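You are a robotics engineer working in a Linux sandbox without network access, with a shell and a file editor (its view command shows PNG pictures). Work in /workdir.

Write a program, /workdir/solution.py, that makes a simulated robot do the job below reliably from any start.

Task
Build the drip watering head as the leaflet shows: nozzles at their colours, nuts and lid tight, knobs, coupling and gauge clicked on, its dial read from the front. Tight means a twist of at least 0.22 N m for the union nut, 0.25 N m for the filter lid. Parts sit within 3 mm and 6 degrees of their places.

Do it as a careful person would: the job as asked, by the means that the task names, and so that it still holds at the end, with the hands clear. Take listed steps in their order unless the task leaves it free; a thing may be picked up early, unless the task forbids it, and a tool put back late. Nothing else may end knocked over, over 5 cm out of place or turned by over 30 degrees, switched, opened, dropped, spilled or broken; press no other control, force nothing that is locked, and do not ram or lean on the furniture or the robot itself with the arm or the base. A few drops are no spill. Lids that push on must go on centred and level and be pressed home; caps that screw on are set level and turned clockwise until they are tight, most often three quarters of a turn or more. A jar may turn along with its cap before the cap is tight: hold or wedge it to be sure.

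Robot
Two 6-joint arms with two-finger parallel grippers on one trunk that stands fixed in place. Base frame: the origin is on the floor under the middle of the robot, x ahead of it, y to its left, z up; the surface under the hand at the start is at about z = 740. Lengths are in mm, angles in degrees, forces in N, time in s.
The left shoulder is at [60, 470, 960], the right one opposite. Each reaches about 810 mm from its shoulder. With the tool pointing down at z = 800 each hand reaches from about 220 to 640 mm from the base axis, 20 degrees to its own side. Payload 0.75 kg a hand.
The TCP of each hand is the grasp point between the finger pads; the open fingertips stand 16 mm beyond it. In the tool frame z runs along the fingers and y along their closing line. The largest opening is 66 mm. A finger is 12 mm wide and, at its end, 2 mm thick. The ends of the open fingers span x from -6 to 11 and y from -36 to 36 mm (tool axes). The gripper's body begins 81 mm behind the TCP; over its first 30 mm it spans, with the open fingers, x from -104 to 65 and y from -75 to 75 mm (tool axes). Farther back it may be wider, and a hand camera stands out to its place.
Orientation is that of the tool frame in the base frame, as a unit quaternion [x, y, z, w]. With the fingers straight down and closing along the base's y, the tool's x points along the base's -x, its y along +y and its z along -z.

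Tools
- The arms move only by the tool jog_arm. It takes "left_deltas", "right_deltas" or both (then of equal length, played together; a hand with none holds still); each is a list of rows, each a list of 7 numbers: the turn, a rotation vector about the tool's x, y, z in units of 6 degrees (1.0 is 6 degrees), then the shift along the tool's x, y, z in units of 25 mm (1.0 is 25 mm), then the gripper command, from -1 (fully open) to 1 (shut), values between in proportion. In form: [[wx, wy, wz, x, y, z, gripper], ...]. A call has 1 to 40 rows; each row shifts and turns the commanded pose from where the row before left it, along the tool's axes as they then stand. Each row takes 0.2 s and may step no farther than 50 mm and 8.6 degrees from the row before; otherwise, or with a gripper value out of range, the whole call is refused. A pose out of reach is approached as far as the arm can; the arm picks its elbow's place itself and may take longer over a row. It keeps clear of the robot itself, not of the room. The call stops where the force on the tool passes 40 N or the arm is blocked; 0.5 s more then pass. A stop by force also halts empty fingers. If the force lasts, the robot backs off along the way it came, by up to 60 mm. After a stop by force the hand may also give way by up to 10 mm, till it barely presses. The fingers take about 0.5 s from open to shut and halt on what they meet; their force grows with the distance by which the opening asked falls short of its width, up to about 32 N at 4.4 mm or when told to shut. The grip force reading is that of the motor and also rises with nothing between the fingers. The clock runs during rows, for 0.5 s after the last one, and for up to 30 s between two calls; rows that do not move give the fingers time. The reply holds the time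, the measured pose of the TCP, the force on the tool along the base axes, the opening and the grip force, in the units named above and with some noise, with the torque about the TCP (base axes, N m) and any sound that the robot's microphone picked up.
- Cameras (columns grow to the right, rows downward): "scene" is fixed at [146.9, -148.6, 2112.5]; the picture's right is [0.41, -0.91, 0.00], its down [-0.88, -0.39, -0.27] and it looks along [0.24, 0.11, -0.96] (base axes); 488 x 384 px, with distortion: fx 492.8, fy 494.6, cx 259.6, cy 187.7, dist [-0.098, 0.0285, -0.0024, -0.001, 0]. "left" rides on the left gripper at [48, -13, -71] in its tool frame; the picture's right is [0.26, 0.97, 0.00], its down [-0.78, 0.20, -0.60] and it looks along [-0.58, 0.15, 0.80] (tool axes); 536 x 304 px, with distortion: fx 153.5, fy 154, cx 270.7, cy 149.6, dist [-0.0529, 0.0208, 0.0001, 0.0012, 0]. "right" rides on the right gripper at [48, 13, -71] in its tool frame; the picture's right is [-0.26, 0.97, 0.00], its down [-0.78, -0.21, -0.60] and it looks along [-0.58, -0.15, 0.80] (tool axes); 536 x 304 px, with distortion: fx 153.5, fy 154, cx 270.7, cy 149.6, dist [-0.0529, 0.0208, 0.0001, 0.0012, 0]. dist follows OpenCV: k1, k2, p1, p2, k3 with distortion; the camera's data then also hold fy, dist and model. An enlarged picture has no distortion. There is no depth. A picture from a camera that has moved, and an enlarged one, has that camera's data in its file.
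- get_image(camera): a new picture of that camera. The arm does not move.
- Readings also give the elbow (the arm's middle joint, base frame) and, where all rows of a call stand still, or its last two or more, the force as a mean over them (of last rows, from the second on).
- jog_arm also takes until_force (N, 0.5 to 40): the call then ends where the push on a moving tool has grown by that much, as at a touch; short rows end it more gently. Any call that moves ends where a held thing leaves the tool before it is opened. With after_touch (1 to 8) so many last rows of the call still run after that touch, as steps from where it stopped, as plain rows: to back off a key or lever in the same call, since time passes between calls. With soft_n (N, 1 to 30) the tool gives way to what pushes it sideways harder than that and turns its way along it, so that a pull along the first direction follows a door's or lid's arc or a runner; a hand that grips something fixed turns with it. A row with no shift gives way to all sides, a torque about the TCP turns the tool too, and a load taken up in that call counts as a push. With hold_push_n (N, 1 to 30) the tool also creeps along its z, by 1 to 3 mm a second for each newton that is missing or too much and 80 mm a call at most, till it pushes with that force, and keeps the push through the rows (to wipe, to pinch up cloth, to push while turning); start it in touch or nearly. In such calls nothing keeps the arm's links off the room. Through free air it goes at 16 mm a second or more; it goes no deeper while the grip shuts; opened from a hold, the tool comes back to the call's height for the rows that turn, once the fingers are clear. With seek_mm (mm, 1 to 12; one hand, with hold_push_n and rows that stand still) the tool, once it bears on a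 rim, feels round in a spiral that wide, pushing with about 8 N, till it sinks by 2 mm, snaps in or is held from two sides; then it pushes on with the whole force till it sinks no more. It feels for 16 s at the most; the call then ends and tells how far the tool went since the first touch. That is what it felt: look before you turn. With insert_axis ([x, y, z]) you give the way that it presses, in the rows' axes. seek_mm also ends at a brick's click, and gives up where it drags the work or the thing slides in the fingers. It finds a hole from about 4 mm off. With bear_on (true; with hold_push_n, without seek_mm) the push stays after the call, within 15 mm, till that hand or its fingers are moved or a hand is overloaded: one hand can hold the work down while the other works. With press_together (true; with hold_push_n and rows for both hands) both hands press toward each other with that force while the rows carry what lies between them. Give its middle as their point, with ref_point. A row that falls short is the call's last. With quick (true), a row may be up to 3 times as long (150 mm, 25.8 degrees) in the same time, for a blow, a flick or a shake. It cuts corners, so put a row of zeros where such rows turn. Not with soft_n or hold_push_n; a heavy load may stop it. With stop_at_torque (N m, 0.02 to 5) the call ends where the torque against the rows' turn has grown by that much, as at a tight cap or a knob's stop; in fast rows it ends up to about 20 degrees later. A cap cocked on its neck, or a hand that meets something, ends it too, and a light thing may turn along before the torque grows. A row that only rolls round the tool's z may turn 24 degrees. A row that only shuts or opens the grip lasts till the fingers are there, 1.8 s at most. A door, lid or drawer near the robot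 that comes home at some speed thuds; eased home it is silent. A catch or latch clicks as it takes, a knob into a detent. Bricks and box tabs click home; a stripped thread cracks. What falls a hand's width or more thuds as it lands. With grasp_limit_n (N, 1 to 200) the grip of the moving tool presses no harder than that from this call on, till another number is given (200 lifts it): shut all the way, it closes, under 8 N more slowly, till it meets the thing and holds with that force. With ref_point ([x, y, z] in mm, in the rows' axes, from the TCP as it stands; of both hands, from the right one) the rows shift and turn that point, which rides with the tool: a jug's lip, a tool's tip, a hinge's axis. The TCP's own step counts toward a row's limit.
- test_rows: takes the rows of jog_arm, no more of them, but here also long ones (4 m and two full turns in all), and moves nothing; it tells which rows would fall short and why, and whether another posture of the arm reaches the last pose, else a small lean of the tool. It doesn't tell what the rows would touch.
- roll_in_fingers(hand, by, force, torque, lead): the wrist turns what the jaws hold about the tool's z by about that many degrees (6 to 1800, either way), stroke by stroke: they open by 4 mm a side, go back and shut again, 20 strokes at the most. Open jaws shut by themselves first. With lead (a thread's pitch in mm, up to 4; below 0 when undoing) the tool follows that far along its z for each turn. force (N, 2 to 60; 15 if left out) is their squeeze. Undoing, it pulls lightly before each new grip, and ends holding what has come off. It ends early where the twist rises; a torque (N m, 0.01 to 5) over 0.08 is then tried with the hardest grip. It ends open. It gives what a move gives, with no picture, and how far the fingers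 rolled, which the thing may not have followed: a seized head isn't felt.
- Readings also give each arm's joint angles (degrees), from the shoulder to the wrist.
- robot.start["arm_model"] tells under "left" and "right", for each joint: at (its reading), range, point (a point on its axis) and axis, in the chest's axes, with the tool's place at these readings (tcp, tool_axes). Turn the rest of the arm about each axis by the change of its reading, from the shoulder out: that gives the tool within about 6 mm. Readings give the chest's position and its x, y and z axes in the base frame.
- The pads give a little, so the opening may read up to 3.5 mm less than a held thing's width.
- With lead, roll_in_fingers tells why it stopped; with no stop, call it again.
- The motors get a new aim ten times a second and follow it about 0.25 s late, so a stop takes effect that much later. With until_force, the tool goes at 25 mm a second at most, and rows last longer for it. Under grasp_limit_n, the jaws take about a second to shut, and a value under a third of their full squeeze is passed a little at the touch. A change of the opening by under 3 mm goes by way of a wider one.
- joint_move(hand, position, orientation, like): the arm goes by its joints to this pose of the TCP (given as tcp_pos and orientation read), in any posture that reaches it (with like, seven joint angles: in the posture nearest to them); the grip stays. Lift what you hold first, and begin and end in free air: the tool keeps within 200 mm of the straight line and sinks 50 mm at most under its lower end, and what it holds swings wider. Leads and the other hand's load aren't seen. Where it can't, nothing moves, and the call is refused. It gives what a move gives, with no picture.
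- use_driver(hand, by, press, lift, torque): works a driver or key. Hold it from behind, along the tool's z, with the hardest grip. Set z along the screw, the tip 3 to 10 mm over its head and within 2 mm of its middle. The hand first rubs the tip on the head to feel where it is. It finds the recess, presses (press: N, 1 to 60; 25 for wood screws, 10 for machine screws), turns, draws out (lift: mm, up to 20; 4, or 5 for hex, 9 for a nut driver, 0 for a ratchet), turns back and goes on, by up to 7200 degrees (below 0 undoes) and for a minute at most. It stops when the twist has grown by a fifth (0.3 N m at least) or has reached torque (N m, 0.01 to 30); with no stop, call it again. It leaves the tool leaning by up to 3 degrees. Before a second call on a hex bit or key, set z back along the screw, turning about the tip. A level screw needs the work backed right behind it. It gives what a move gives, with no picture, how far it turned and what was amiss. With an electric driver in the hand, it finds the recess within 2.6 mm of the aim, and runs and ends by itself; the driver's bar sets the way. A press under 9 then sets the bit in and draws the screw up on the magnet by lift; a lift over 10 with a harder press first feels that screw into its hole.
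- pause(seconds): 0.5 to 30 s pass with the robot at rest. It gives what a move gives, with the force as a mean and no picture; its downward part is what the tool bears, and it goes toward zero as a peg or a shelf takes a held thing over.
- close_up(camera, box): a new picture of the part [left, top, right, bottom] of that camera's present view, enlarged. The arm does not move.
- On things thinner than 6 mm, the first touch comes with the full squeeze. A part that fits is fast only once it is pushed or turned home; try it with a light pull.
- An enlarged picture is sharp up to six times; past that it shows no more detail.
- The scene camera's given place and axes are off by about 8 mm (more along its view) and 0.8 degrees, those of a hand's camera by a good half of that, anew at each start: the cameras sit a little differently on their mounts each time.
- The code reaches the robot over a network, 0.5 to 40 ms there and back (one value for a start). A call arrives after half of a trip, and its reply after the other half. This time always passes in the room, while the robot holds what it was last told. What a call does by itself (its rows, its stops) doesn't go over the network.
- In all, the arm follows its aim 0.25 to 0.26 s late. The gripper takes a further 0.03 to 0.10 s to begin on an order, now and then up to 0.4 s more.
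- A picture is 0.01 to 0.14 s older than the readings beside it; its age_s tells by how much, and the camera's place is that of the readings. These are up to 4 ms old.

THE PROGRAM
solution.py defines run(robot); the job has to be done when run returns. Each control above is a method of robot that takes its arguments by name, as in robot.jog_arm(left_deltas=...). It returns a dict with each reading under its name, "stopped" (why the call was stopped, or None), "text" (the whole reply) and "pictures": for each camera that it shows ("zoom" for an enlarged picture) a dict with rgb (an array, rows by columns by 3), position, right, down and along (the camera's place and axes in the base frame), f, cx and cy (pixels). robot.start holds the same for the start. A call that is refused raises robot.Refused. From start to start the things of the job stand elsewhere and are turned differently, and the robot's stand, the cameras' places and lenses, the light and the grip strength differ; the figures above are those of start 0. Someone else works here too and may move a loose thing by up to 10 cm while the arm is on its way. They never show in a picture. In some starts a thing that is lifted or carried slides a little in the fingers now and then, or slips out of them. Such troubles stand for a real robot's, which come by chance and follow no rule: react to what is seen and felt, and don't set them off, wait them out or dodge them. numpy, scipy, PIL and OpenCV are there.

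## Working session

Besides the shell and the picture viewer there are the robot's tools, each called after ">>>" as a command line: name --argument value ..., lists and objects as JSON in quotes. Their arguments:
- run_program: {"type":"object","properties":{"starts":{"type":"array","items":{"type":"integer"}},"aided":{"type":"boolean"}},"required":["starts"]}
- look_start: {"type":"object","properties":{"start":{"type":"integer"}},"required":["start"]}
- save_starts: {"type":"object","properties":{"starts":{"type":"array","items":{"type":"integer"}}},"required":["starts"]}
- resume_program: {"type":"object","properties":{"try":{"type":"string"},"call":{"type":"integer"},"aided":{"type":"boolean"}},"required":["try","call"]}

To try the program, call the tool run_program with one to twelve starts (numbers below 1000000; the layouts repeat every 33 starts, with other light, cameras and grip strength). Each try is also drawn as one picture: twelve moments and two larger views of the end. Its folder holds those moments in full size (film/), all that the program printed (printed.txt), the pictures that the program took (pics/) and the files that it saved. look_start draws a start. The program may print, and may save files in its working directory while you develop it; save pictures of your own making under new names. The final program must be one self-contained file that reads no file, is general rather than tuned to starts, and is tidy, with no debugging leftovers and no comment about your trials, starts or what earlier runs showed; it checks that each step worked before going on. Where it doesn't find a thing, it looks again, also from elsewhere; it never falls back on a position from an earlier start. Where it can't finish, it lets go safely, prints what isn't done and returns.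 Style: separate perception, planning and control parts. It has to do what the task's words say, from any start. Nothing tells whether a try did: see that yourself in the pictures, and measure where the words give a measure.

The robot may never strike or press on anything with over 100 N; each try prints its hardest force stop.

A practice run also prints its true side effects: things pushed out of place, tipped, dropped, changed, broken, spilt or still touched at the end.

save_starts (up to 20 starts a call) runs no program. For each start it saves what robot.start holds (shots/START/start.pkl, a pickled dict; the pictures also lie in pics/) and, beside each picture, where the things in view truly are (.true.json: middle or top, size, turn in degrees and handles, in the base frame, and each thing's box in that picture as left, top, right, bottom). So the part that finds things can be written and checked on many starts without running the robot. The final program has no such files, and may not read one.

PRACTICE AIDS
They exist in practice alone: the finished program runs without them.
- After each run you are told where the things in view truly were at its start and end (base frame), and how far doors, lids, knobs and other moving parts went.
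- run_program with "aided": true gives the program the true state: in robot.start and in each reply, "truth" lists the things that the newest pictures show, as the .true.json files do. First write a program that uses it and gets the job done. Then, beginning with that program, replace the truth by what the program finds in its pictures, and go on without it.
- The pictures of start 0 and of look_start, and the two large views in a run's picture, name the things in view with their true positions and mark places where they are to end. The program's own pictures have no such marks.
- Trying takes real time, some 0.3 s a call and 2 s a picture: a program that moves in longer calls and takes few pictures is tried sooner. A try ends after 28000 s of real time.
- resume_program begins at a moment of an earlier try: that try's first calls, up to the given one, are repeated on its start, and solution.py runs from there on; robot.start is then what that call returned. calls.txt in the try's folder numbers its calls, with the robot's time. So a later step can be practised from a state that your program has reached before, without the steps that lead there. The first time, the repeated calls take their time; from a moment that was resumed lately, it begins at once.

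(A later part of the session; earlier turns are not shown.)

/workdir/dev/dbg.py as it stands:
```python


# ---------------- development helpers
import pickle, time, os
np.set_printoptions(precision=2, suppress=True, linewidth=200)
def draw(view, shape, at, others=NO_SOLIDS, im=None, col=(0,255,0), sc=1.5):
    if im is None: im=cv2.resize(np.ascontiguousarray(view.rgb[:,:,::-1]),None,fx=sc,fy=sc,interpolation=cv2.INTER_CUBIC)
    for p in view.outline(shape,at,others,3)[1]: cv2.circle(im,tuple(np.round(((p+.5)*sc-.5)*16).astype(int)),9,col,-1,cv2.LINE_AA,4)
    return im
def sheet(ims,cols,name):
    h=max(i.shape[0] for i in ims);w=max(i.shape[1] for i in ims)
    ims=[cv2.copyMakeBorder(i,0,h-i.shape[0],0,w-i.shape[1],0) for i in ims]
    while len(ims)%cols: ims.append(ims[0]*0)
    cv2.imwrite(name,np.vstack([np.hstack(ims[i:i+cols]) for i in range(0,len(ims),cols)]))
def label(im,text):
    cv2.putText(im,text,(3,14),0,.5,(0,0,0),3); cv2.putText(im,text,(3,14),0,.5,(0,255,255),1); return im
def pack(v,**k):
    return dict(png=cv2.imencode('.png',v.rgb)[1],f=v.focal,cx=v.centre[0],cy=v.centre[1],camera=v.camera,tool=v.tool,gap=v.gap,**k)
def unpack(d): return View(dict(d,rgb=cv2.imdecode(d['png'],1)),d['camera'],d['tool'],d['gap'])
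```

```bash
cd /workdir && ls && wc -l src/* && cat build.sh && cat src/10_geometry* src/20_models*
```

```text
__pycache__
build.sh
dev
old
pics
runs
shots
solution.py
src
src_029
src_032
start0
   178 src/10_geometry.py
   272 src/20_models.py
   174 src/30_vision.py
   261 src/35_finding.py
   106 src/40_calibration.py
   383 src/50_planning.py
   289 src/60_control.py
   197 src/70_lookout.py
   295 src/80_skills.py
   154 src/90_job.py
  2309 total
#!/bin/bash
# ./build.sh -> clean solution; ./build.sh dev [files] -> traced one
cd /workdir; cat src/*.py dev/dbg.py > dev/L.py
if [ "$1" = dev ]; then shift; cat src/*.py dev/dbg.py dev/trace.py "$@" > solution.py; else cat src/*.py > solution.py; fi
python3 -m py_compile solution.py && wc -l solution.py; python3 -m pyflakes solution.py 2>/dev/null | head
"""Builds the drip watering head that the leaflet shows.

Lengths are in mm, angles in degrees and forces in N. A pose is a 4 x 4 matrix in the base frame.
The parts of this file: geometry, models, perception, planning, control, the job.
"""
import contextlib
import copy
import itertools
import re
from collections import Counter
from dataclasses import dataclass, field

import cv2
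import numpy as np
from scipy.spatial import ConvexHull
from scipy.spatial.distance import cdist
from scipy.spatial.transform import Rotation

cv2.setNumThreads(1)

HANDS = ("left", "right")
UP = np.array([0.0, 0.0, 1.0])


class Trouble(Exception):
    """A step did not work; the caller may try again."""


# ======================================================================================
# Geometry
# ======================================================================================

def rot(vector):
    """The rotation matrix of a rotation vector."""
    return cv2.Rodrigues(np.radians(np.asarray(vector, float)))[0]


def rotvec(matrix):
    return Rotation.from_matrix(matrix).as_rotvec(degrees=True)


def pose(place=(0, 0, 0), turn=np.eye(3)):
    result = np.eye(4)
    result[:3, :3], result[:3, 3] = turn, place
    return result


def flat_pose(x, y, z, yaw=0.0):
    return pose((x, y, z), rot(UP * yaw))


def inverse(a):
    return pose(-a[:3, :3].T @ a[:3, 3], a[:3, :3].T)


def carry(a, points):
    return np.asarray(points, float) @ a[:3, :3].T + a[:3, 3]


def shifted(a, by):
    return pose(a[:3, 3] + by, a[:3, :3])


def moved(a, twist):
    """The pose shifted by twist[:3] and turned about its own origin by twist[3:], in base axes."""
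    return pose(a[:3, 3] + twist[:3], rot(twist[3:]) @ a[:3, :3])


def twist_between(a, b):
    return np.r_[b[:3, 3] - a[:3, 3], rotvec(b[:3, :3] @ a[:3, :3].T)]


def length(vector):
    return np.linalg.norm(vector, axis=-1)


def unit(vector):
    return vector / (length(vector)[..., None] + 1e-12)


def heading(vector):
    return np.degrees(np.arctan2(vector[1], vector[0]))


def wrap(angle):
    return (angle + 180) % 360 - 180


def turn_onto(a, b):
    """The shortest rotation vector that takes direction a to direction b."""
    axis = np.cross(a, b)
    return unit(axis) * np.degrees(np.arctan2(length(axis), a @ b))


def angle_between(a, b):
    return np.degrees(np.arctan2(length(np.cross(a, b)), a @ b))


def swing(axis, a, b):
    """The angle about an axis that brings direction a nearest to direction b."""
    return np.degrees(np.arctan2(np.cross(a, b) @ axis, a @ b - (a @ axis) * (b @ axis)))


def tool_turn(yaw, pitch=0.0):
    """Fingers down, pitched forward toward the heading yaw, with the camera behind them."""
    return rot(UP * yaw) @ rot((0, -pitch, 0)) @ np.diag([-1.0, 1.0, -1.0])


class Kinematics:
    """One arm's chain of six joints."""

    JOINTS = [0, 1, 3, 4, 5, 6]
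    REACH = 600.0

    def __init__(self, model, chest):
        self.zero = np.array(model["at"])[self.JOINTS]
        self.limits = np.array(model["range"])[self.JOINTS]
        self.points = np.array(model["point"])[self.JOINTS] + chest
        self.axes = unit(np.array(model["axis"])[self.JOINTS])
        self.tool = pose(model["tcp"] + chest, Rotation.from_matrix(np.transpose(model["tool_axes"])).as_matrix())
        self.shoulder, self.sense = self.points[1], np.sign(self.axes[5] @ self.tool[:3, 2])
        self.wrist = carry(inverse(self.tool), self.points[4])
        links = self.points[[2, 4]] - self.points[[1, 2]]
        self.links, self.bend = length(links), angle_between(*links)
        self.errors = np.zeros(6)       # about how far the joints lie from their readings

    def chain(self, angles):
        """The tool's pose, and a point and the direction of each joint's axis."""
        frame, points, axes = np.eye(4), [], []
        for axis, point, angle in zip(self.axes, self.points, angles - self.zero):
            points.append(carry(frame, point))
            axes.append(frame[:3, :3] @ axis)
            turn = rot(axis * angle)
            frame = frame @ pose(point - turn @ point, turn)
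        return frame @ self.tool, np.array(points), np.array(axes)

    def forward(self, angles):
        return self.chain(angles)[0]

    def jacobian(self, angles, local=(0, 0, 0)):
        """The tool's pose, and the twist of a point of the tool for one degree of each joint."""
        tool, points, axes = self.chain(angles)
        return tool, np.vstack([np.radians(np.cross(axes, carry(tool, local) - points)).T, axes.T])

    def span(self, goal):
        """How far the wrist is from the shoulder in a pose."""
        return length(carry(goal, self.wrist) - self.shoulder)

    def backward(self, goal):
        """The joint angles for a pose; None near a joint's end, a stretched elbow or a straight wrist."""
        wrist, span, (upper, lower) = carry(goal, self.wrist), self.span(goal), self.links
        if not 200 < span < self.REACH:
            return None
        angles = self.zero.copy()
        angles[2] += np.degrees(np.arccos((span ** 2 - upper ** 2 - lower ** 2) / (2 * upper * lower))) - self.bend
        for joint in (0, 1):
            _, points, axes = self.chain(angles)
            angles[joint] += swing(axes[joint], points[4] - points[joint], wrist - points[joint])
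        _, points, _ = self.chain(angles)
        angles[4] = angle_between(points[4] - points[2], goal[:3, 2])
        if angles[4] < 10:
            return None
        for joint, column in ((3, 2), (5, 0)):
            tool, _, axes = self.chain(angles)
            angles[joint] = wrap(angles[joint] + swing(axes[joint], tool[:3, column], goal[:3, column]))
        tool, jacobian = self.jacobian(angles)
        angles += np.linalg.solve(jacobian, twist_between(tool, goal))
        return angles if ((angles > self.limits[:, 0] + 8) & (angles < self.limits[:, 1] - 8)).all() else None

    def weight_torques(self, angles):
        """About how many N m the arm's own weight puts on each joint."""
        tool, points, axes = self.chain(angles)
        middles = [0.3 * points[1] + 0.7 * points[2], (points[2] + points[4]) / 2, carry(tool, (-15, 0, -130))]
        torques = np.zeros(6)
        for joint, first in ((1, 0), (2, 1), (3, 2), (4, 2)):
            arm = np.sum(middles[first:] - points[joint], axis=0)
            torques[joint] = np.cross(arm, -0.0088 * UP) @ axes[joint]
        return torques


# ======================================================================================
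# Models: the shapes of the hand, the plate and the parts
# ======================================================================================

TABLE, TABLE_FRONT = 740.0, 190.0
BOARD = TABLE + 8.0
STAND_FRONT, STAND_TOP = 180.0, 845.0       # the robot's own stand


class Shape:
    """The edges that a thing shows in a picture, and the cylinders that it fills."""

    def __init__(self):
        self.circles, self.walls, self.pipes, self.lines, self.cylinders = [], [], [], [], []
        self.rims = []      # circles that show at one height on the eye's side and at another beyond

    def add_post(self, x, y, sections, circles):
        """An upright round thing: sections are (radius, z, radius, z), circles (radius, z)."""
        for r0, z0, r1, z1 in sections:
            self.walls.append((x, y, r0, z0, r1, z1))
            self.cylinders.append((x, y, z0, x, y, z1, min(r0, r1)))
        self.circles += [(x, y, z, r) for r, z in circles]

    def add_pipe(self, a, b, radius):
        self.pipes.append((np.array(a, float), np.array(b, float), radius))
        self.cylinders.append((*a, *b, radius))

    def add_lines(self, *corners):
        self.lines += [(np.array(a, float), np.array(b, float)) for a, b in zip(corners, corners[1:])]

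    def solids(self, at):
        """Rows of (one end, other end, radius) in the base frame."""
        c = np.array(self.cylinders, float).reshape(-1, 7)
        return np.c_[carry(at, c[:, :3]), carry(at, c[:, 3:6]), c[:, 6]]

    def edges(self, eye, step):
        """Points on the edges as seen from the eye, and the edges' directions there."""
        points, directions, lines = [], [], list(self.lines)
        for x, y, near, far, r in [(x, y, z, z, r) for x, y, z, r in self.circles] + self.rims:
            a = np.linspace(0, 2 * np.pi, max(6, int(2 * np.pi * r / step)), endpoint=False)
            z = np.where(eye[0] * np.cos(a) + eye[1] * np.sin(a) > r, near, far)
            points.append(np.stack([x + r * np.cos(a), y + r * np.sin(a), z], 1))
            directions.append(np.stack([-np.sin(a), np.cos(a), 0 * a], 1))
        for x, y, r0, z0, r1, z1 in self.walls:
            to_eye = eye - (x, y, z0)
            cosine = (r0 + to_eye[2] * (r1 - r0) / (z1 - z0)) / (np.hypot(*to_eye[:2]) + 1e-9)
            for side in (-1, 1) if abs(cosine) < 1 else ():
                a = np.arctan2(to_eye[1], to_eye[0]) + side * np.arccos(cosine)
                out = np.array([np.cos(a), np.sin(a), 0])
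                lines.append((r0 * out + (x, y, z0), r1 * out + (x, y, z1)))
        for a, b, r in self.pipes:
            axis = unit(b - a)
            to_eye = eye - a - axis * ((eye - a) @ axis)
            cosine = min(r / length(to_eye), 1)
            for side in (-1, 1):
                out = cosine * unit(to_eye) + side * np.sqrt(1 - cosine ** 2) * np.cross(axis, unit(to_eye))
                lines.append((a + r * out, b + r * out))
        for a, b in lines:
            count = max(1, int(length(b - a) / step))
            points.append(a + ((np.arange(count) + 0.5) / count)[:, None] * (b - a))
            directions.append(np.tile(unit(b - a), (count, 1)))
        return np.vstack(points), np.vstack(directions)


# One finger in tool axes, with y counted outward from half the opening: z, x from, x to, y from, y to.
FINGER = [(16, -1.2, 8.5, 0, 2.1), (-30, -17.6, 18, 4.4, 21.7), (-47, -23, 26.5, 6, 26), (-81, -26, 26, 7, 28)]
FINGERTIP, PAD = np.array([3.6, 0.0, 16.0]), np.array([3.6, 0.0, 13.0])
FINGER_CORNERS = np.array([[(x, y, z) for x in (x0, x1) for y in (y0, y1)] for z, x0, x1, y0, y1 in FINGER])
FINGER_PLANES = [np.unique(ConvexHull(np.vstack(pair)).equations.round(5), axis=0)
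                 for pair in zip(FINGER_CORNERS, FINGER_CORNERS[1:])]


def lattice(*spans):
    """The points of a lattice, given (from, to, count) for each axis."""
    return np.array(list(itertools.product(*[np.linspace(*span) for span in spans])))


FINGER_SKIN = np.vstack([lattice((x0, x1, 5), (y0, y1, 3), (z, z, 1))
                         for z in (16, 12, 8, 3, -3, -10, -18, -27, -37, -47, -60, -72)
                         for x0, x1, y0, y1 in [[np.interp(z, *np.array(FINGER)[::-1, [0, k]].T) for k in (1, 2, 3, 4)]]])
HAND_SKIN = np.vstack([lattice((-42, 42, 7), (-75, 75, 11), (-81, -111, 2)),
                       lattice((-104, 65, 13), (-35, 35, 6), (-81, -111, 2)),
                       lattice((32, 64, 3), (-33, 33, 5), (-66, -66, 1)),
                       lattice((-45, 45, 4), (-45, 45, 4), (-140, -220, 3))])


def finger_skin(gap):
    """Points all over both fingers, in tool axes."""
    return np.vstack([(FINGER_SKIN + (0, gap / 2, 0)) * (1, side, 1) for side in (-1, 1)])


def finger_shape(gap):
    """The straight outlines of the open fingertips, in tool axes."""
    shape = Shape()
    for side in (-1, 1):
        for line in ([(0.0, -0.08, 16), (7.3, -0.08, 16)], [(-1.87, 0.1, 14.2), (-14.05, 3.44, -20)],
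                     [(8.92, 2.91, 14.08), (13.45, 12.32, -8)]):
            shape.add_lines(*[(x, side * (gap / 2 + y), z) for x, y, z in line])
    return shape


# The plate's frame lies on the table under its middle, with the labels toward -y.
PLATE_SIZE = np.array([119.4, 99.5, 15.0])
COLUMNS = (-78.0, 0.0, 78.0)
LABEL_ROW, OUTLET_ROW, VALVE_ROW, REAR_ROW = -86.8, -58.3, 1.7, 65.7


def plate_shape():
    shape, (w, d, top), pipe = Shape(), PLATE_SIZE, 27.35
    for x in COLUMNS:
        shape.add_post(x, OUTLET_ROW, [(13.0, top, 13.0, 46.3), (13.25, 46.3, 13.25, 56.4)],
                       [(13.0, top), (13.25, 46.3), (13.25, 56.4), (10.65, 56.4)])
        shape.add_post(x, VALVE_ROW, [(14.95, top, 14.95, 47.25), (3.5, 47.25, 3.5, 58.1)],
                       [(14.95, top), (14.95, 47.25), (3.5, 47.25), (3.5, 58.1)])
        shape.add_pipe((x, OUTLET_ROW, pipe), (x, VALVE_ROW, pipe), 9.0)
        shape.add_lines((x + 27.8, -96.3, top), (x + 27.8, -77.2, top), (x - 27.8, -77.2, top), (x - 27.8, -96.3, top))
    for x, body, shoulder, stud, end in ((-78, 15.65, 45.55, 7.3, 63.6), (78, 13.6, 45.45, 4.4, 57.6)):
        shape.add_post(x, REAR_ROW, [(body, top, body, shoulder), (stud, shoulder, stud, end)],
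                       [(body, top), (body, shoulder), (stud, shoulder), (stud, end)])
    shape.add_post(0, REAR_ROW, [(28.8, top, 28.8, 61.4), (23.65, 61.4, 23.65, 78.4)],
                   [(28.8, top), (28.8, 61.4), (23.65, 78.4), (20.55, 78.4)])
    for y in (VALVE_ROW, REAR_ROW):
        shape.add_pipe((-78, y, pipe), (78, y, pipe), 11.05)
    shape.add_pipe((0, VALVE_ROW, pipe), (0, REAR_ROW, pipe), 11.05)
    shape.add_lines(*[(x * w, y * d, top - 0.5) for x, y in ((-1, -1), (1, -1), (1, 1), (-1, 1), (-1, -1))])
    return shape


PLATE = plate_shape()
PLATE_CORNERS = np.array([(-1, -1, 1), (1, -1, 1), (1, 1, 1), (-1, 1, 1)]) * PLATE_SIZE
PLATE_HULL = np.vstack([PLATE_CORNERS, PLATE_CORNERS * (1, 1, 0), lattice((-98, 98, 2), (-75, 95, 2), (80, 80, 1))])
PLATE_POSTS = [(x, y, r) for x, y, z0, _, _, z1, r in PLATE.cylinders if z0 == PLATE_SIZE[2] and r < 20]


def lathe(profile, circles):
    """A round part from its outline and its visible circles, both as (radius, z)."""
    shape = Shape()
    shape.add_post(0, 0, [(*a, *b) for a, b in zip(profile, profile[1:]) if b[1] > a[1]], circles)
    return shape


def circle(radius, z, count=16):
    a = np.linspace(0, 2 * np.pi, count, endpoint=False)
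    return np.c_[radius * np.cos(a), radius * np.sin(a), np.full(count, z)]


def thin_ring(outer, inner, height):
    """A ring of which only the silhouette counts."""
    shape, corners = Shape(), circle((outer + inner) / 2, height / 2, 12)
    shape.rims = [(0, 0, 0.8, height - 0.8, outer), (0, 0, height - 0.8, 0.8, inner)]
    shape.cylinders = [(*a, *b, 1.5) for a, b in zip(corners, np.roll(corners, 1, 0))]
    return shape


@dataclass(eq=False)
class Kind:
    """A kind of part. Its frame lies in the middle of its underside."""
    name: str
    colour: str
    shape: Shape
    grip_width: float
    grip_height: float      # of the fingertips over its underside
    squeeze: float
    steepest: float         # how far the tool may lean while it puts the part on
    raised: float = 0.0     # how high its holder keeps it over the board
    reversible: bool = False
    shiny: bool = False     # its sides mirror the table

    def __post_init__(self):
        rings = {(r, z) for _, _, z, r in self.shape.circles} | {w[k:k + 2] for w in self.shape.walls for k in (2, 4)}
        rings |= {(rim[4], z) for rim in self.shape.rims for z in rim[2:4]}
        self.hull = np.vstack([circle(r, z) for r, z in sorted(rings)])
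        self.radius, self.height = self.hull[:, 0].max(), self.hull[:, 2].max()
        self.middle = UP * self.height / 2

    def resting(self, x, y, level, turn=np.eye(3)):
        """The pose in which it rests on a level with its middle over a place."""
        dx, dy, _ = turn @ self.middle
        return pose((x - dx, y - dy, level - (self.hull @ turn[2]).min()), turn)


NOZZLE_SHAPE = lathe([(10, 0), (10, 6.8), (6.4, 6.8), (6.4, 32.5), (2.9, 35), (2.9, 43), (2.2, 46)],
                     [(10, 6.8), (2.2, 46)])
NOZZLES = {colour: Kind(colour + " nozzle", colour, NOZZLE_SHAPE, 12.8, 21, 20, 35) for colour in ("red", "blue", "yellow")}
SCREEN = Kind("filter screen", "grey",
              lathe([(14, 0), (14, 47.5)], [(14, z) for z in (0.5, 5, 15, 19, 29, 33, 43)] + [(13, 48), (10.3, 48)]),
              28, 38, 20, 35, reversible=True, shiny=True)
GASKET = Kind("filter gasket", "red", thin_ring(29, 24.3, 4), 4, 1.5, 10, 20, raised=7, reversible=True)
LID = Kind("filter lid", "green", lathe([(28.9, 0.5), (28.9, 29)], [(24.3, 0.5), (28.45, 0.9), (28.45, 30)]), 57.8, 14, 200, 30)
COUPLING = Kind("hose coupling", "yellow",
                lathe([(14.7, 0), (14.7, 20.3), (12.6, 20.3), (12.6, 30.5), (6.3, 34), (6.3, 48), (5, 52.8)],
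                      [(14.6, 0), (14.4, 20.3), (12.6, 30.5), (5.1, 52.8), (3.6, 52.8)]), 25, 24, 200, 30)
GAUGE = Kind("pressure gauge", "grey",
             lathe([(11, 0), (11, 16), (21.7, 16), (21.7, 31)], [(11, 0.3), (21.7, 16), (21.1, 32), (19.6, 32)]),
             43.4, 19, 200, 30, shiny=True)
KNOB = Kind("valve knob", "green", lathe([(14.4, 2), (14.4, 16.5)], [(4, 0.1), (13.95, 0.1), (14, 18)]), 27.8, 6, 200, 35)
SEAL = Kind("rubber seal", "red", lathe([(9.8, 1), (9.8, 4)], [(9.8, 0.9), (8.8, 5), (4.9, 5)]),
            20, 2.6, 6, 20, raised=7, reversible=True)
NUT = Kind("union nut", "grey", lathe([(18.2, 0.5), (18.2, 15)], [(13.4, 0.5), (17.3, 0.7), (17.35, 16.1), (7.5, 16.1)]),
           35.6, 4, 200, 30)
GASKET_WALL = 26.6          # the middle of the gasket's wall lies this far from its axis
RINGS = (SEAL, GASKET)
# How a part is pressed from above: the opening of the fingers, and the height of their tips on it.
PRESSED = {COUPLING: (16, 33), GAUGE: (0.5, 32), KNOB: (0.5, 18), GASKET: (50.5, 4), SEAL: (5, 5)}
KINDS = [SCREEN, GASKET, LID, COUPLING, GAUGE, KNOB, SEAL, NUT, *NOZZLES.values()]
KITS = ((GASKET, LID, COUPLING, GAUGE), (KNOB, SEAL, NUT, *NOZZLES.values()))       # each is laid out on a board


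WELL_SEEN = 0.62


@dataclass(eq=False)
class Part:
    kind: Kind
    pose: np.ndarray
    score: float = 1.0      # how well it was seen
    dial: float = 0.0       # by how much a gauge's dial is turned in its frame

    @property
    def centre(self):
        return carry(self.pose, self.kind.middle)

    @property
    def hull(self):
        return carry(self.pose, self.kind.hull)

    @property
    def solids(self):
        return self.kind.shape.solids(self.pose)

    @property
    def upright(self):
        return self.pose[2, 2] > 0.7

    def carried(self, by):
        return Part(self.kind, by @ self.pose, self.score, self.dial)


@dataclass(eq=False)
class Seat:
    """Where a part belongs on the plate. The heights are those of the part's underside."""
    kind: Kind
    x: float
    y: float
    rim: float              # where it first meets the plate's fitting
    rest: float             # how far the hand takes it down
    home: float             # where it ends
    fastening: str = "none"
    height: float = None    # where the part is now, if it is there
    turned: float = 0.0     # how far it has been screwed on
    high_side: float = None     # the heading in which a gasket hangs on the neck
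    fast: bool = False      # clicked on, tight or lying flat
    done: bool = False

    def empty(self):
        self.height, self.turned, self.high_side, self.fast, self.done = None, 0.0, None, False, False

    def at(self, z, yaw=0.0):
        return flat_pose(self.x, self.y, z, yaw)


def leaflet_steps(colours):
    """The seats in the order of the leaflet, given the colours of the three labels."""
    return ([Seat(SCREEN, 0, REAR_ROW, 78.4, 42.0, 42.0), Seat(GASKET, 0, REAR_ROW, 78.4, 77.4, 61.4),
             Seat(LID, 0, REAR_ROW, 78.4, 75.0, 66.0, "screw"), Seat(COUPLING, -78, REAR_ROW, 63.6, 45.3, 45.7, "click"),
             Seat(GAUGE, 78, REAR_ROW, 57.6, 45.5, 46.0, "click")]
            + [Seat(KNOB, x, VALVE_ROW, 58.1, 47.3, 48.0, "click") for x in COLUMNS]
            + [Seat(SEAL, x, OUTLET_ROW, 56.4, 54.6, 46.0) for x in COLUMNS]
            + [Seat(NOZZLES[colour], x, OUTLET_ROW, 56.4, 51.0, 51.0) for x, colour in zip(COLUMNS, colours)]
            + [Seat(NUT, x, OUTLET_ROW, 97.0, 54.5, 48.3, "screw") for x in COLUMNS])
```

```bash
cd /workdir && cat src/30_vision* src/35_finding*
```

```text
# ======================================================================================
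# Perception: pictures
# ======================================================================================

NO_SOLIDS = np.zeros((0, 7))


def hidden_by(solids, eye, points, margin):
    """Which points lie behind one of the cylinders, each grown by the margin."""
    axis = solids[:, 3:6] - solids[:, :3]
    height, axis, origin, rays = length(axis), unit(axis), eye - solids[:, :3], points - eye
    level, climb = (origin * axis).sum(1), rays @ axis.T
    a = (rays ** 2).sum(1)[:, None] - climb ** 2 + 1e-9
    b = rays @ origin.T - climb * level
    c = (origin ** 2).sum(1) - level ** 2 - (solids[:, 6] + margin) ** 2
    root = np.sqrt(np.maximum(b * b - a * c, 0))
    climb = np.where(abs(climb) < 1e-6, 1e-6, climb)
    ends = (-margin - level) / climb, (height + margin - level) / climb
    enter, leave = np.maximum((-b - root) / a, np.minimum(*ends)), np.minimum((-b + root) / a, np.maximum(*ends))
    return ((enter < leave) & (enter < 1) & (leave > 0)).any(1)


class View:
    """An undistorted picture, with the pose of its camera and of the hand that carries it."""

    def __init__(self, picture, camera, tool=None, gap=0.0):
        self.rgb = picture["rgb"]
        self.size = np.array(self.rgb.shape[1::-1])
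        self.focal, self.centre = picture["f"], np.array([picture["cx"], picture["cy"]])
        self.camera, self.tool, self.gap = camera, tool, gap
        self.smooth = cv2.GaussianBlur(self.rgb.astype(np.float32), (0, 0), 0.9)
        self.grain = float(np.percentile(length(np.diff(self.smooth[::3], axis=1)), 30))
        self.maps = {}

    @property
    def eye(self):
        return self.camera[:3, 3]

    def local(self, points):
        return (points - self.eye) @ self.camera[:3, :3]

    def pixels(self, points):
        local = self.local(points)
        return local[..., :2] / np.maximum(local[..., 2:], 1) * self.focal + self.centre

    def on_level(self, pixels, z):
        """Where the rays through the pixels meet a level plane."""
        flat = (pixels - self.centre) / self.focal
        rays = np.concatenate([flat, np.ones_like(flat[..., :1])], -1) @ self.camera[:3, :3].T
        return self.eye + rays * (z - self.eye[2]) / np.minimum(rays[..., 2:], -1e-3)

    def scale(self, point):
        """Pixels per mm at a point."""
        return self.focal / max(self.local(point)[2], 30)

    def behind_fingers(self, points, margin=0.7):
        hidden = np.zeros(len(points), bool)
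        if self.tool is None:
            return hidden
        local = carry(inverse(self.tool), np.vstack([self.eye, points]))
        for side, planes in itertools.product((-1, 1), FINGER_PLANES):
            outside = (local * (1, side, 1) - (0, self.gap / 2, 0)) @ planes[:, :3].T + planes[:, 3] - margin
            slope = outside[1:] - outside[0]
            crossing = -outside[0] / np.where(abs(slope) < 1e-9, 1e-9, slope)
            hidden |= np.where(slope < 0, crossing, 0).max(1) < np.where(slope >= 0, crossing, 1).min(1).clip(max=1)
        return hidden

    def shows(self, points, own=NO_SOLIDS, others=NO_SOLIDS):
        pixels = self.pixels(points)
        shown = (self.local(points)[:, 2] > 10) & (pixels > 3).all(1) & (pixels < self.size - 4).all(1)
        shown[shown] = ~hidden_by(own, self.eye, points[shown], -0.35)
        shown[shown] = ~(hidden_by(others, self.eye, points[shown], 0.7) | self.behind_fingers(points[shown]))
        return shown

    def outline(self, shape, at, others=NO_SOLIDS, spacing=5.0):
        """The visible edge points of a shape (in its own frame), their pixels and their normals."""
        points, directions = shape.edges(carry(inverse(at), self.eye), spacing / self.scale(at[:3, 3]))
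        shown = self.shows(carry(at, points), shape.solids(at), others)
        points, directions = points[shown], directions[shown]
        pixels = self.pixels(carry(at, points))
        along = unit(self.pixels(carry(at, points + 0.1 * directions)) - pixels)
        return points, pixels, along[:, ::-1] * (1, -1)

    def sample(self, pixels):
        pixels = pixels.astype(np.float32)
        return cv2.remap(self.smooth, pixels[..., 0], pixels[..., 1], cv2.INTER_LINEAR, borderMode=cv2.BORDER_REPLICATE)

    def edges_across(self, pixels, normals, reach):
        """Along each normal: the offsets of the picture's edges, and their strengths from 0 to 1."""
        offsets, along = np.arange(-reach - 2, reach + 3), normals[:, None, ::-1] * (1, -1)
        line = pixels[:, None] + offsets[:, None] * normals[:, None]
        before, middle, after = (self.sample(line + k * along) for k in (-1.5, 0, 1.5))
        profile = (before + middle + after) / 3
        slope = length(profile[:, 2:] - profile[:, :-2]) / 2
        left, top, right = slope[:, :-2], slope[:, 1:-1], slope[:, 2:]
        crosswise = length(after - before)[:, 2:-2] / 3
        floor = 1.2 + 1.5 * self.grain
        peak = (top >= left) & (top > right) & (top > floor) & (top > 1.3 * crosswise)
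        where = offsets[2:-2] + np.where(peak, 0.5 * (left - right) / np.minimum(left - 2 * top + right, -1e-6), 0)
        return where, np.where(peak, top / (top + 2 * floor), 0)

    def direction_maps(self, shrink):
        """How much each pixel of the shrunken picture looks like an edge of each of 8 directions."""
        if shrink not in self.maps:
            small = cv2.resize(self.smooth, None, fx=1 / shrink, fy=1 / shrink, interpolation=cv2.INTER_AREA)
            gx, gy = cv2.Sobel(small, -1, 1, 0) / 8, cv2.Sobel(small, -1, 0, 1) / 8
            xx, xy, yy = (gx * gx).sum(2), (gx * gy).sum(2), (gy * gy).sum(2)
            strength = np.sqrt(xx + yy) / (np.sqrt(xx + yy) + 12)
            maps = []
            for a in np.arange(8) * np.pi / 8:
                share = (xx * np.cos(a) ** 2 + xy * np.sin(2 * a) + yy * np.sin(a) ** 2) / (xx + yy + 1e-3)
                maps.append(cv2.GaussianBlur((share ** 3 - 0.3) * strength, (0, 0), 0.8))
            self.maps[shrink] = np.array(maps, np.float32)
        return self.maps[shrink]


@dataclass
class Fit:
    pose: np.ndarray
    score: float = 0.0      # the share of the visible outline that lies on edges of the picture
    points: int = 0


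def slide(view, shape, at, reach, grain, others=NO_SOLIDS):
    """Slides a shape level, by up to the reach, to where its outline fits best; gives the pose and a score."""
    scale = view.scale(at[:3, 3])
    shrink = int(max(1, round(grain * scale)))
    _, pixels, normals = view.outline(shape, at, others, spacing=2.5 * shrink)
    if len(pixels) < 8:
        return at, 0.0
    span = int(reach * scale / shrink) + 1
    maps = np.pad(view.direction_maps(shrink), ((0, 0), (span, span + 1), (span, span + 1)))
    windows = np.lib.stride_tricks.sliding_window_view(maps, (2 * span + 1, 2 * span + 1), axis=(1, 2))
    cells = ((pixels + 0.5) / shrink).astype(int)
    bins = np.round(np.arctan2(normals[:, 1], normals[:, 0]) / np.pi * 8).astype(int) % 8
    scores = windows[bins, cells[:, 1], cells[:, 0]].mean(0)
    step = (np.array(np.unravel_index(scores.argmax(), scores.shape))[::-1] - span) * shrink
    here, there = view.on_level(np.array([pixels.mean(0), pixels.mean(0) + step]), at[2, 3] + 10)
    return shifted(at, there - here), float(scores.max())


def fit_edges(view, shape, start, spread, capture, others=NO_SOLIDS, prior=None, worth=15, axes=np.eye(3)):
    """Moves a shape till its outline lies on the picture's edges, which may be `capture` mm away.

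    `spread` tells how far the pose may be from the prior one (by default the start), as a twist in the axes.
    `worth` is the number of independent measurements that the whole outline is good for.
    """
    at, prior = start, start if prior is None else prior
    scale, both = view.scale(start[:3, 3]), np.kron(np.eye(2), axes)
    stiffness = both / np.square(spread) @ both.T
    fine = max(0.8, 0.15 * scale)
    rounds = int(np.log(max(capture * scale / fine, 1)) / np.log(1.5)) + 2
    for width in np.geomspace(max(capture * scale, fine), fine, rounds):
        points, pixels, normals = view.outline(shape, at, others)
        if len(points) < 10:
            return Fit(start)
        where, strength = view.edges_across(pixels, normals, int(2.5 * width) + 1)
        for _ in range(4):
            world = carry(at, points)
            offset = ((view.pixels(world) - pixels) * normals).sum(1)
            weights = strength * np.exp(-0.5 * ((where - offset[:, None]) / width) ** 2)
            total = weights.sum(1)
            error = (weights * where).sum(1) / (total + 1e-9) - offset
            trust = total / (total + 0.2) * min(1, worth / len(points)) / (0.5 * width) ** 2
            local = view.local(world)
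            pull = np.c_[normals, -(normals * local[:, :2]).sum(1) / local[:, 2]] * view.focal / local[:, 2:]
            pull = pull @ view.camera[:3, :3].T
            jacobian = np.c_[pull, np.radians(np.cross(world - at[:3, 3], pull))]
            at = moved(at, np.linalg.solve(jacobian.T @ (jacobian * trust[:, None]) + stiffness,
                                           jacobian.T @ (trust * error) + stiffness @ twist_between(at, prior)))
    near = (strength > 0) & (abs(where - offset[:, None]) < max(1.2, 0.35 * scale))
    return Fit(at, float(near.any(1).mean()), len(points))


# ======================================================================================
# Perception: finding the plate and the parts
# ======================================================================================

# Colours as the logarithms of red and of blue over green.
COLOURS = {"wood": (0.24, -0.28), "red": (0.76, -0.2), "green": (-0.42, -0.3), "blue": (-0.3, 0.5),
           "yellow": (0.2, -0.9), "grey": (0.0, 0.02)}


def colour_mask(view, colour):
    if "colours" not in view.maps:
        logs = np.log(view.smooth + 10)
        chroma = logs[..., None, ::2] - logs[..., None, 1:2]
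        view.maps["colours"] = length(chroma - np.float32(list(COLOURS.values()))).argmin(-1)
    return view.maps["colours"] == list(COLOURS).index(colour)


def edges_of(view, kind):
    """The view in which a part's edges are sought. The gasket's are faint, so only its redness is kept."""
    if kind is not GASKET:
        return view
    logs, tint = np.log(view.smooth + 10), copy.copy(view)
    red = logs[..., :1] - logs[..., 1:2]
    tint.smooth = np.repeat(150 * (red - max(float(np.median(red)), 0.2) - 0.1).clip(0, 0.3), 3, 2)
    tint.maps, tint.grain = {}, 3.0
    return tint


def silhouette(view, points):
    return cv2.convexHull(view.pixels(points).clip(-3000, 3000).astype(np.float32))


def filled(view, outlines, grown=0):
    """A mask of the picture's pixels inside the outlines."""
    mask = np.zeros(view.rgb.shape[:2], np.uint8)
    for outline in outlines:
        cv2.fillConvexPoly(mask, outline.round().astype(np.int32), 1)
    return cv2.dilate(mask, np.ones((2 * grown + 1,) * 2, np.uint8)) > 0


def finger_mask(view):
    fingers = [carry(view.tool, (np.vstack(pair) + (0, view.gap / 2, 0)) * (1, side, 1))
               for side in (-1, 1) for pair in zip(FINGER_CORNERS[:2], FINGER_CORNERS[1:3])]
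    return filled(view, [silhouette(view, finger) for finger in fingers], grown=int(view.focal / 60))


def blobs(view, colour, hidden):
    """The outlines of the patches of a colour, and whether each is seen whole."""
    mask = cv2.morphologyEx((colour_mask(view, colour) & ~hidden).astype(np.uint8), cv2.MORPH_OPEN, np.ones((3, 3)))
    border = cv2.dilate(np.pad(hidden[1:-1, 1:-1], 1, constant_values=True).astype(np.uint8), np.ones((3, 3)))
    for contour in cv2.findContours(mask, cv2.RETR_EXTERNAL, cv2.CHAIN_APPROX_NONE)[0]:
        if cv2.contourArea(contour) > 25:
            whole = border[contour[:, 0, 1], contour[:, 0, 0]].mean() < 0.1
            yield cv2.convexHull(contour).astype(np.float32), whole


def overlap(a, b):
    common = cv2.intersectConvexConvex(a, b)[0]
    return common / (cv2.contourArea(a) + cv2.contourArea(b) - common + 1e-6)


def centre_of(outline):
    moments = cv2.moments(outline)
    return np.array([moments["m10"], moments["m01"]]) / (moments["m00"] + 1e-9)


def coloured_points(kind, at):
    """The points that bound the patch of colour that a part shows."""
    return carry(at, kind.hull[kind.hull[:, 2] > kind.height - 1.5] if kind.shiny and at[2, 2] > 0.7 else kind.hull)


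def share_of(view, colour, points, others=NO_SOLIDS):
    """The share of the visible points that show a colour."""
    columns, rows = view.pixels(points[view.shows(points, others=others)]).round().astype(int).T
    return colour_mask(view, colour)[rows, columns].sum() / max(len(rows), 4)


def colour_share(view, kind, at, others=NO_SOLIDS):
    """The share of a part's visible surface that shows its colour."""
    points = coloured_points(kind, at)
    return share_of(view, kind.colour, points.mean(0) + (points - points.mean(0)) * (0.92 if kind is GASKET else 0.75), others)


def attitudes(kind):
    """The ways in which a part may rest: upright, on its side or on its head."""
    yield np.eye(3)
    if kind not in RINGS:
        slant = np.degrees(np.arctan2(3.6, 30)) if kind.shape is NOZZLE_SHAPE else 0
        for yaw in range(0, 180 if kind.reversible else 360, 15):
            yield rot(UP * yaw) @ rot((0, 90 + slant, 0))


def spread_for(kind, at, across, height):
    """How far a part that rests may be from a pose: one that stands can only be shifted."""
    if at[2, 2] < 0.7:
        return [across, across, height, 3, 3, 12]
    return [across, across, height] + [8 if kind in RINGS else 0.3] * 2 + [0.01]


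def explain_blob(view, outline, kind):
    """The pose of a part that best explains a patch of colour."""
    guesses = []
    for turn in attitudes(kind):
        at = kind.resting(0, 0, BOARD + kind.raised, turn)
        at = shifted(at, (view.on_level(centre_of(outline), at[2, 3]) - at[:3, 3]))
        for _ in range(2):
            points = coloured_points(kind, at)
            here, there = view.on_level(np.array([centre_of(silhouette(view, points)), centre_of(outline)]),
                                        points[:, 2].mean())
            at = shifted(at, there - here)
        guesses.append((overlap(silhouette(view, coloured_points(kind, at)), outline), at))
    fits, edges = [Fit(np.eye(4))], edges_of(view, kind)
    for match, at in guesses[:1] + sorted(guesses[1:], key=lambda guess: -guess[0])[:2]:
        if match > 0.35:
            start, _ = slide(edges, kind.shape, at, 5, 0.7)
            fit = fit_edges(edges, kind.shape, start, spread_for(kind, at, 8, 4), 2)
            match = max(overlap(silhouette(view, points), outline)
                        for points in (coloured_points(kind, fit.pose), carry(fit.pose, kind.hull)))
            fit.score *= min(1, match / 0.8) * (1 if at[2, 2] > 0.7 else 0.85)
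            if kind in RINGS:
                fit.score *= 1 - 0.5 * share_of(view, kind.colour, carry(fit.pose, circle(1.5, kind.height, 6)))
            fits.append(fit)
    return max(fits, key=lambda fit: fit.score)


def find_parts(view, kinds, ignored=()):
    """The parts that a view shows whole. `ignored` are sets of points that bound other things."""
    hidden, found = finger_mask(view) | filled(view, [silhouette(view, points) for points in ignored]), []
    for colour in dict.fromkeys(kind.colour for kind in kinds):
        for outline, whole in blobs(view, colour, hidden):
            if whole:
                trials = [(kind, explain_blob(view, outline, kind)) for kind in kinds if kind.colour == colour]
                found.append(max(trials, key=lambda trial: trial[1].score))
    return [Part(kind, fit.pose, fit.score) for kind, fit in found if fit.score > 0.45]


def fit_resting(view, part, reach, others):
    """Finds a part again that rests within a reach of where it was."""
    kind, edges = part.kind, edges_of(view, part.kind)
    start, _ = slide(edges, kind.shape, part.pose, reach, 0.7, others)
    fit = fit_edges(edges, kind.shape, start, spread_for(kind, start, 8, 6), 4 if kind is GASKET else 2, others, worth=25)
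    if kind is SEAL and angle_between(fit.pose[:3, 2], UP) < 10:
        level = flat_pose(*fit.pose[:3, 3], heading(start[:, 0]))
        fit = fit_edges(view, kind.shape, level, [8, 8, 6, 0.01, 0.01, 0.01], 1, others)
    fit.score *= min(1, colour_share(view, kind, fit.pose, others) / 0.6)
    return fit


def fit_held(view, load, sure):
    """Finds a part between the fingers, also where it has slid or swung in them; `sure` if it was seen there before."""
    kind, at, pad = load.kind, view.tool @ load.pose, carry(view.tool, PAD)
    forward = unit(np.cross(view.tool[:3, 1], at[:3, 2]))
    axes = np.column_stack([forward, np.cross(at[:3, 2], forward), at[:3, 2]])
    edges, droop = edges_of(view, kind), 3 if kind is GASKET else 1.5
    fits = [fit_edges(edges, kind.shape, at, [2, 1, 2, droop, 2.5, 0.01], 1.5, worth=30, axes=axes)]
    if sure:
        fits.append(fit_edges(edges, kind.shape, at, [0.3] * 5 + [0.01], 0.4, axes=axes))
        fits[0].score -= 0.06
    if max(fit.score for fit in fits) < 0.7:
        for x, z, swung in itertools.product((-4, 0, 4), (0, -5), (-12, 0, 12)):
            start = pose(pad + axes @ (x, 0, z), rot(axes[:, 1] * swung)) @ pose(-pad) @ at
            fits.append(fit_edges(edges, kind.shape, start, [4, 1, 4, droop, 8, 0.01], 2.5, worth=30, axes=axes))
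            fits[-1].score -= 0.1
    for fit in fits:
        fit.score *= min(1, colour_share(view, kind, fit.pose) / 0.5)
    return max(fits, key=lambda fit: fit.score)


def fit_seated(view, seat, plate, others):
    """Finds a part on its fitting, also where it stands too high or aside."""
    kind, others, fits = seat.kind, np.vstack([others, PLATE.solids(plate)]), []
    edges = edges_of(view, kind)
    for z, reach in ((seat.height, 0), (seat.height + 2, 8), (seat.rim, 8)):
        start = slide(edges, kind.shape, plate @ seat.at(z), reach, 0.7, others)[0] if reach else plate @ seat.at(z)
        fits.append(fit_edges(edges, kind.shape, start, [2, 2, 4, 4, 4, 0.01], 3, others, worth=30))
        fits[-1].score *= min(1, colour_share(view, kind, fits[-1].pose, others) / 0.5) * (0.9 if reach else 1)
        if fits[-1].score > 0.8:
            break
    return max(fits, key=lambda fit: fit.score)


def judge_seat(view, seat, plate, fit):
    """Whether a part is on its seat, and whether it lies flat. A seal shows as red in the outlet's mouth, not on its rim."""
    if seat.kind is SEAL:
        mouth, rim = (share_of(view, "red", carry(plate @ seat.at(seat.rim), circle(r, 0, 24))) for r in (6.5, 12.3))
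        return mouth > 0.3 and rim < 0.2, mouth > 0.75
    off = twist_between(plate @ seat.at(seat.height), fit.pose)
    errors = np.array([length(off[:2]), abs(off[2]), length(off[3:5])])
    there = fit.score > 0.5 and (errors < {GASKET: (3, 14, 21), SCREEN: (3, 5, 5)}.get(seat.kind, (4, 8, 12))).all()
    if there and seat.kind is GAUGE:
        dial, match = read_dial(view, fit.pose)
        there = match < 0.35 or abs(dial) < 5.5
    return there, seat.kind is not GASKET or errors[2] < 9


def fit_plate(view, guess, reach, others):
    """Finds the plate again within a reach of where it was."""
    if reach < 6:
        return fit_edges(view, PLATE, guess, [4, 4, 3, 0.7, 0.7, 1], reach, others, worth=60)
    turned = [slide(view, PLATE, guess @ flat_pose(0, 0, 0, yaw), reach, 2.5, others) for yaw in range(-9, 10, 3)]
    return fit_edges(view, PLATE, max(turned, key=lambda trial: trial[1])[0], [30, 30, 20, 5, 5, 8], 7, others, worth=60)


def find_plate(view, others=NO_SOLIDS):
    """Finds the plate anywhere in a view, beginning at its coloured labels."""
    guesses = [(flat_pose(0, 0, TABLE), 0.0)]
    for colour in NOZZLES:
        for outline, _ in blobs(view, colour, finger_mask(view)):
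            corners = view.on_level(outline[:, 0], TABLE + PLATE_SIZE[2])[:, :2].astype(np.float32)
            (x, y), sides, angle = cv2.minAreaRect(corners)
            if 42 < max(sides) < 68 and 11 < min(sides) < 27:
                for yaw, column in itertools.product(angle + 90 * (sides[1] > sides[0]) + np.array([0, 180]), COLUMNS):
                    at = flat_pose(x, y, TABLE, yaw) @ pose((-column, -LABEL_ROW, 0))
                    guesses.append(slide(view, PLATE, at, 12, 2.5, others))
    fits = [fit_edges(view, PLATE, at, [30, 30, 20, 5, 5, 8], 7, others, worth=60)
            for at, score in sorted(guesses, key=lambda guess: -guess[1])[:3] if score > 0]
    return max(fits, key=lambda fit: fit.score * min(1, fit.points / 250), default=Fit(np.eye(4)))


def label_votes(view, plate):
    """For each label, the share of it that shows each of the nozzles' colours."""
    patch = np.array([(x, LABEL_ROW + y, PLATE_SIZE[2]) for x in range(-24, 25, 4) for y in range(-6, 7, 3)])
    votes = []
    for column in COLUMNS:
        points = carry(plate, patch + (column, 0, 0))
        columns, rows = view.pixels(points[view.shows(points, PLATE.solids(plate))]).round().astype(int).T
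        votes.append([colour_mask(view, colour)[rows, columns].sum() / len(patch) for colour in NOZZLES])
    return np.array(votes)


def dial_pattern(image):
    """The fine detail of a dial, drawn at 3 pixels per mm, by angle and radius."""
    detail = cv2.GaussianBlur(image, (0, 0), 1.0) - cv2.GaussianBlur(image, (0, 0), 5.0)
    return [cv2.warpPolar(detail, (54, 360), (66 + dx, 66 + dy), 54, cv2.INTER_LINEAR)[:, 12:]
            for dx, dy in itertools.product((0, -1.5, 1.5), repeat=2)]


def drawn_dial():
    """The gauge's face when it is read from -y: nine ticks, the needle at the first, and BAR below the hub."""
    image = np.zeros((133, 133), np.uint8)
    strokes = [(225 - 33.75 * k, 15.2 if k % 2 else 12.8, 18, 255) for k in range(9)] + [(225, 0, 13, 150)]
    for angle, inner, outer, white in strokes:
        way = 3 * np.array([np.cos(np.radians(angle)), -np.sin(np.radians(angle))])
        ends = [tuple(np.round((66 + radius * way) * 16).astype(int)) for radius in (inner, outer)]
        cv2.line(image, *ends, white, 3, cv2.LINE_AA, 4)
    cv2.putText(image, "BAR", (43, 107), cv2.FONT_HERSHEY_SIMPLEX, 0.76, 255, 2, cv2.LINE_AA)
    return dial_pattern(image.astype(np.float32))[0]


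def read_dial(view, at):
    """By how much a gauge's dial is turned in the frame of a pose, and how well it then matches."""
    steps = (np.arange(133) - 66) / 3
    face = np.stack([*np.meshgrid(steps, -steps), np.full((133, 133), GAUGE.height)], -1)
    drawn, matches = drawn_dial(), []
    for seen in dial_pattern(view.sample(view.pixels(carry(at, face))).mean(2)):
        spectrum = (np.fft.rfft(seen, axis=0) * np.fft.rfft(drawn, axis=0).conj()).sum(1)
        matches.append(np.fft.irfft(spectrum) / (np.linalg.norm(seen) * np.linalg.norm(drawn) + 1e-6))
    matches = np.max(matches, axis=0)
    return wrap(-float(matches.argmax())), float(matches.max())
```

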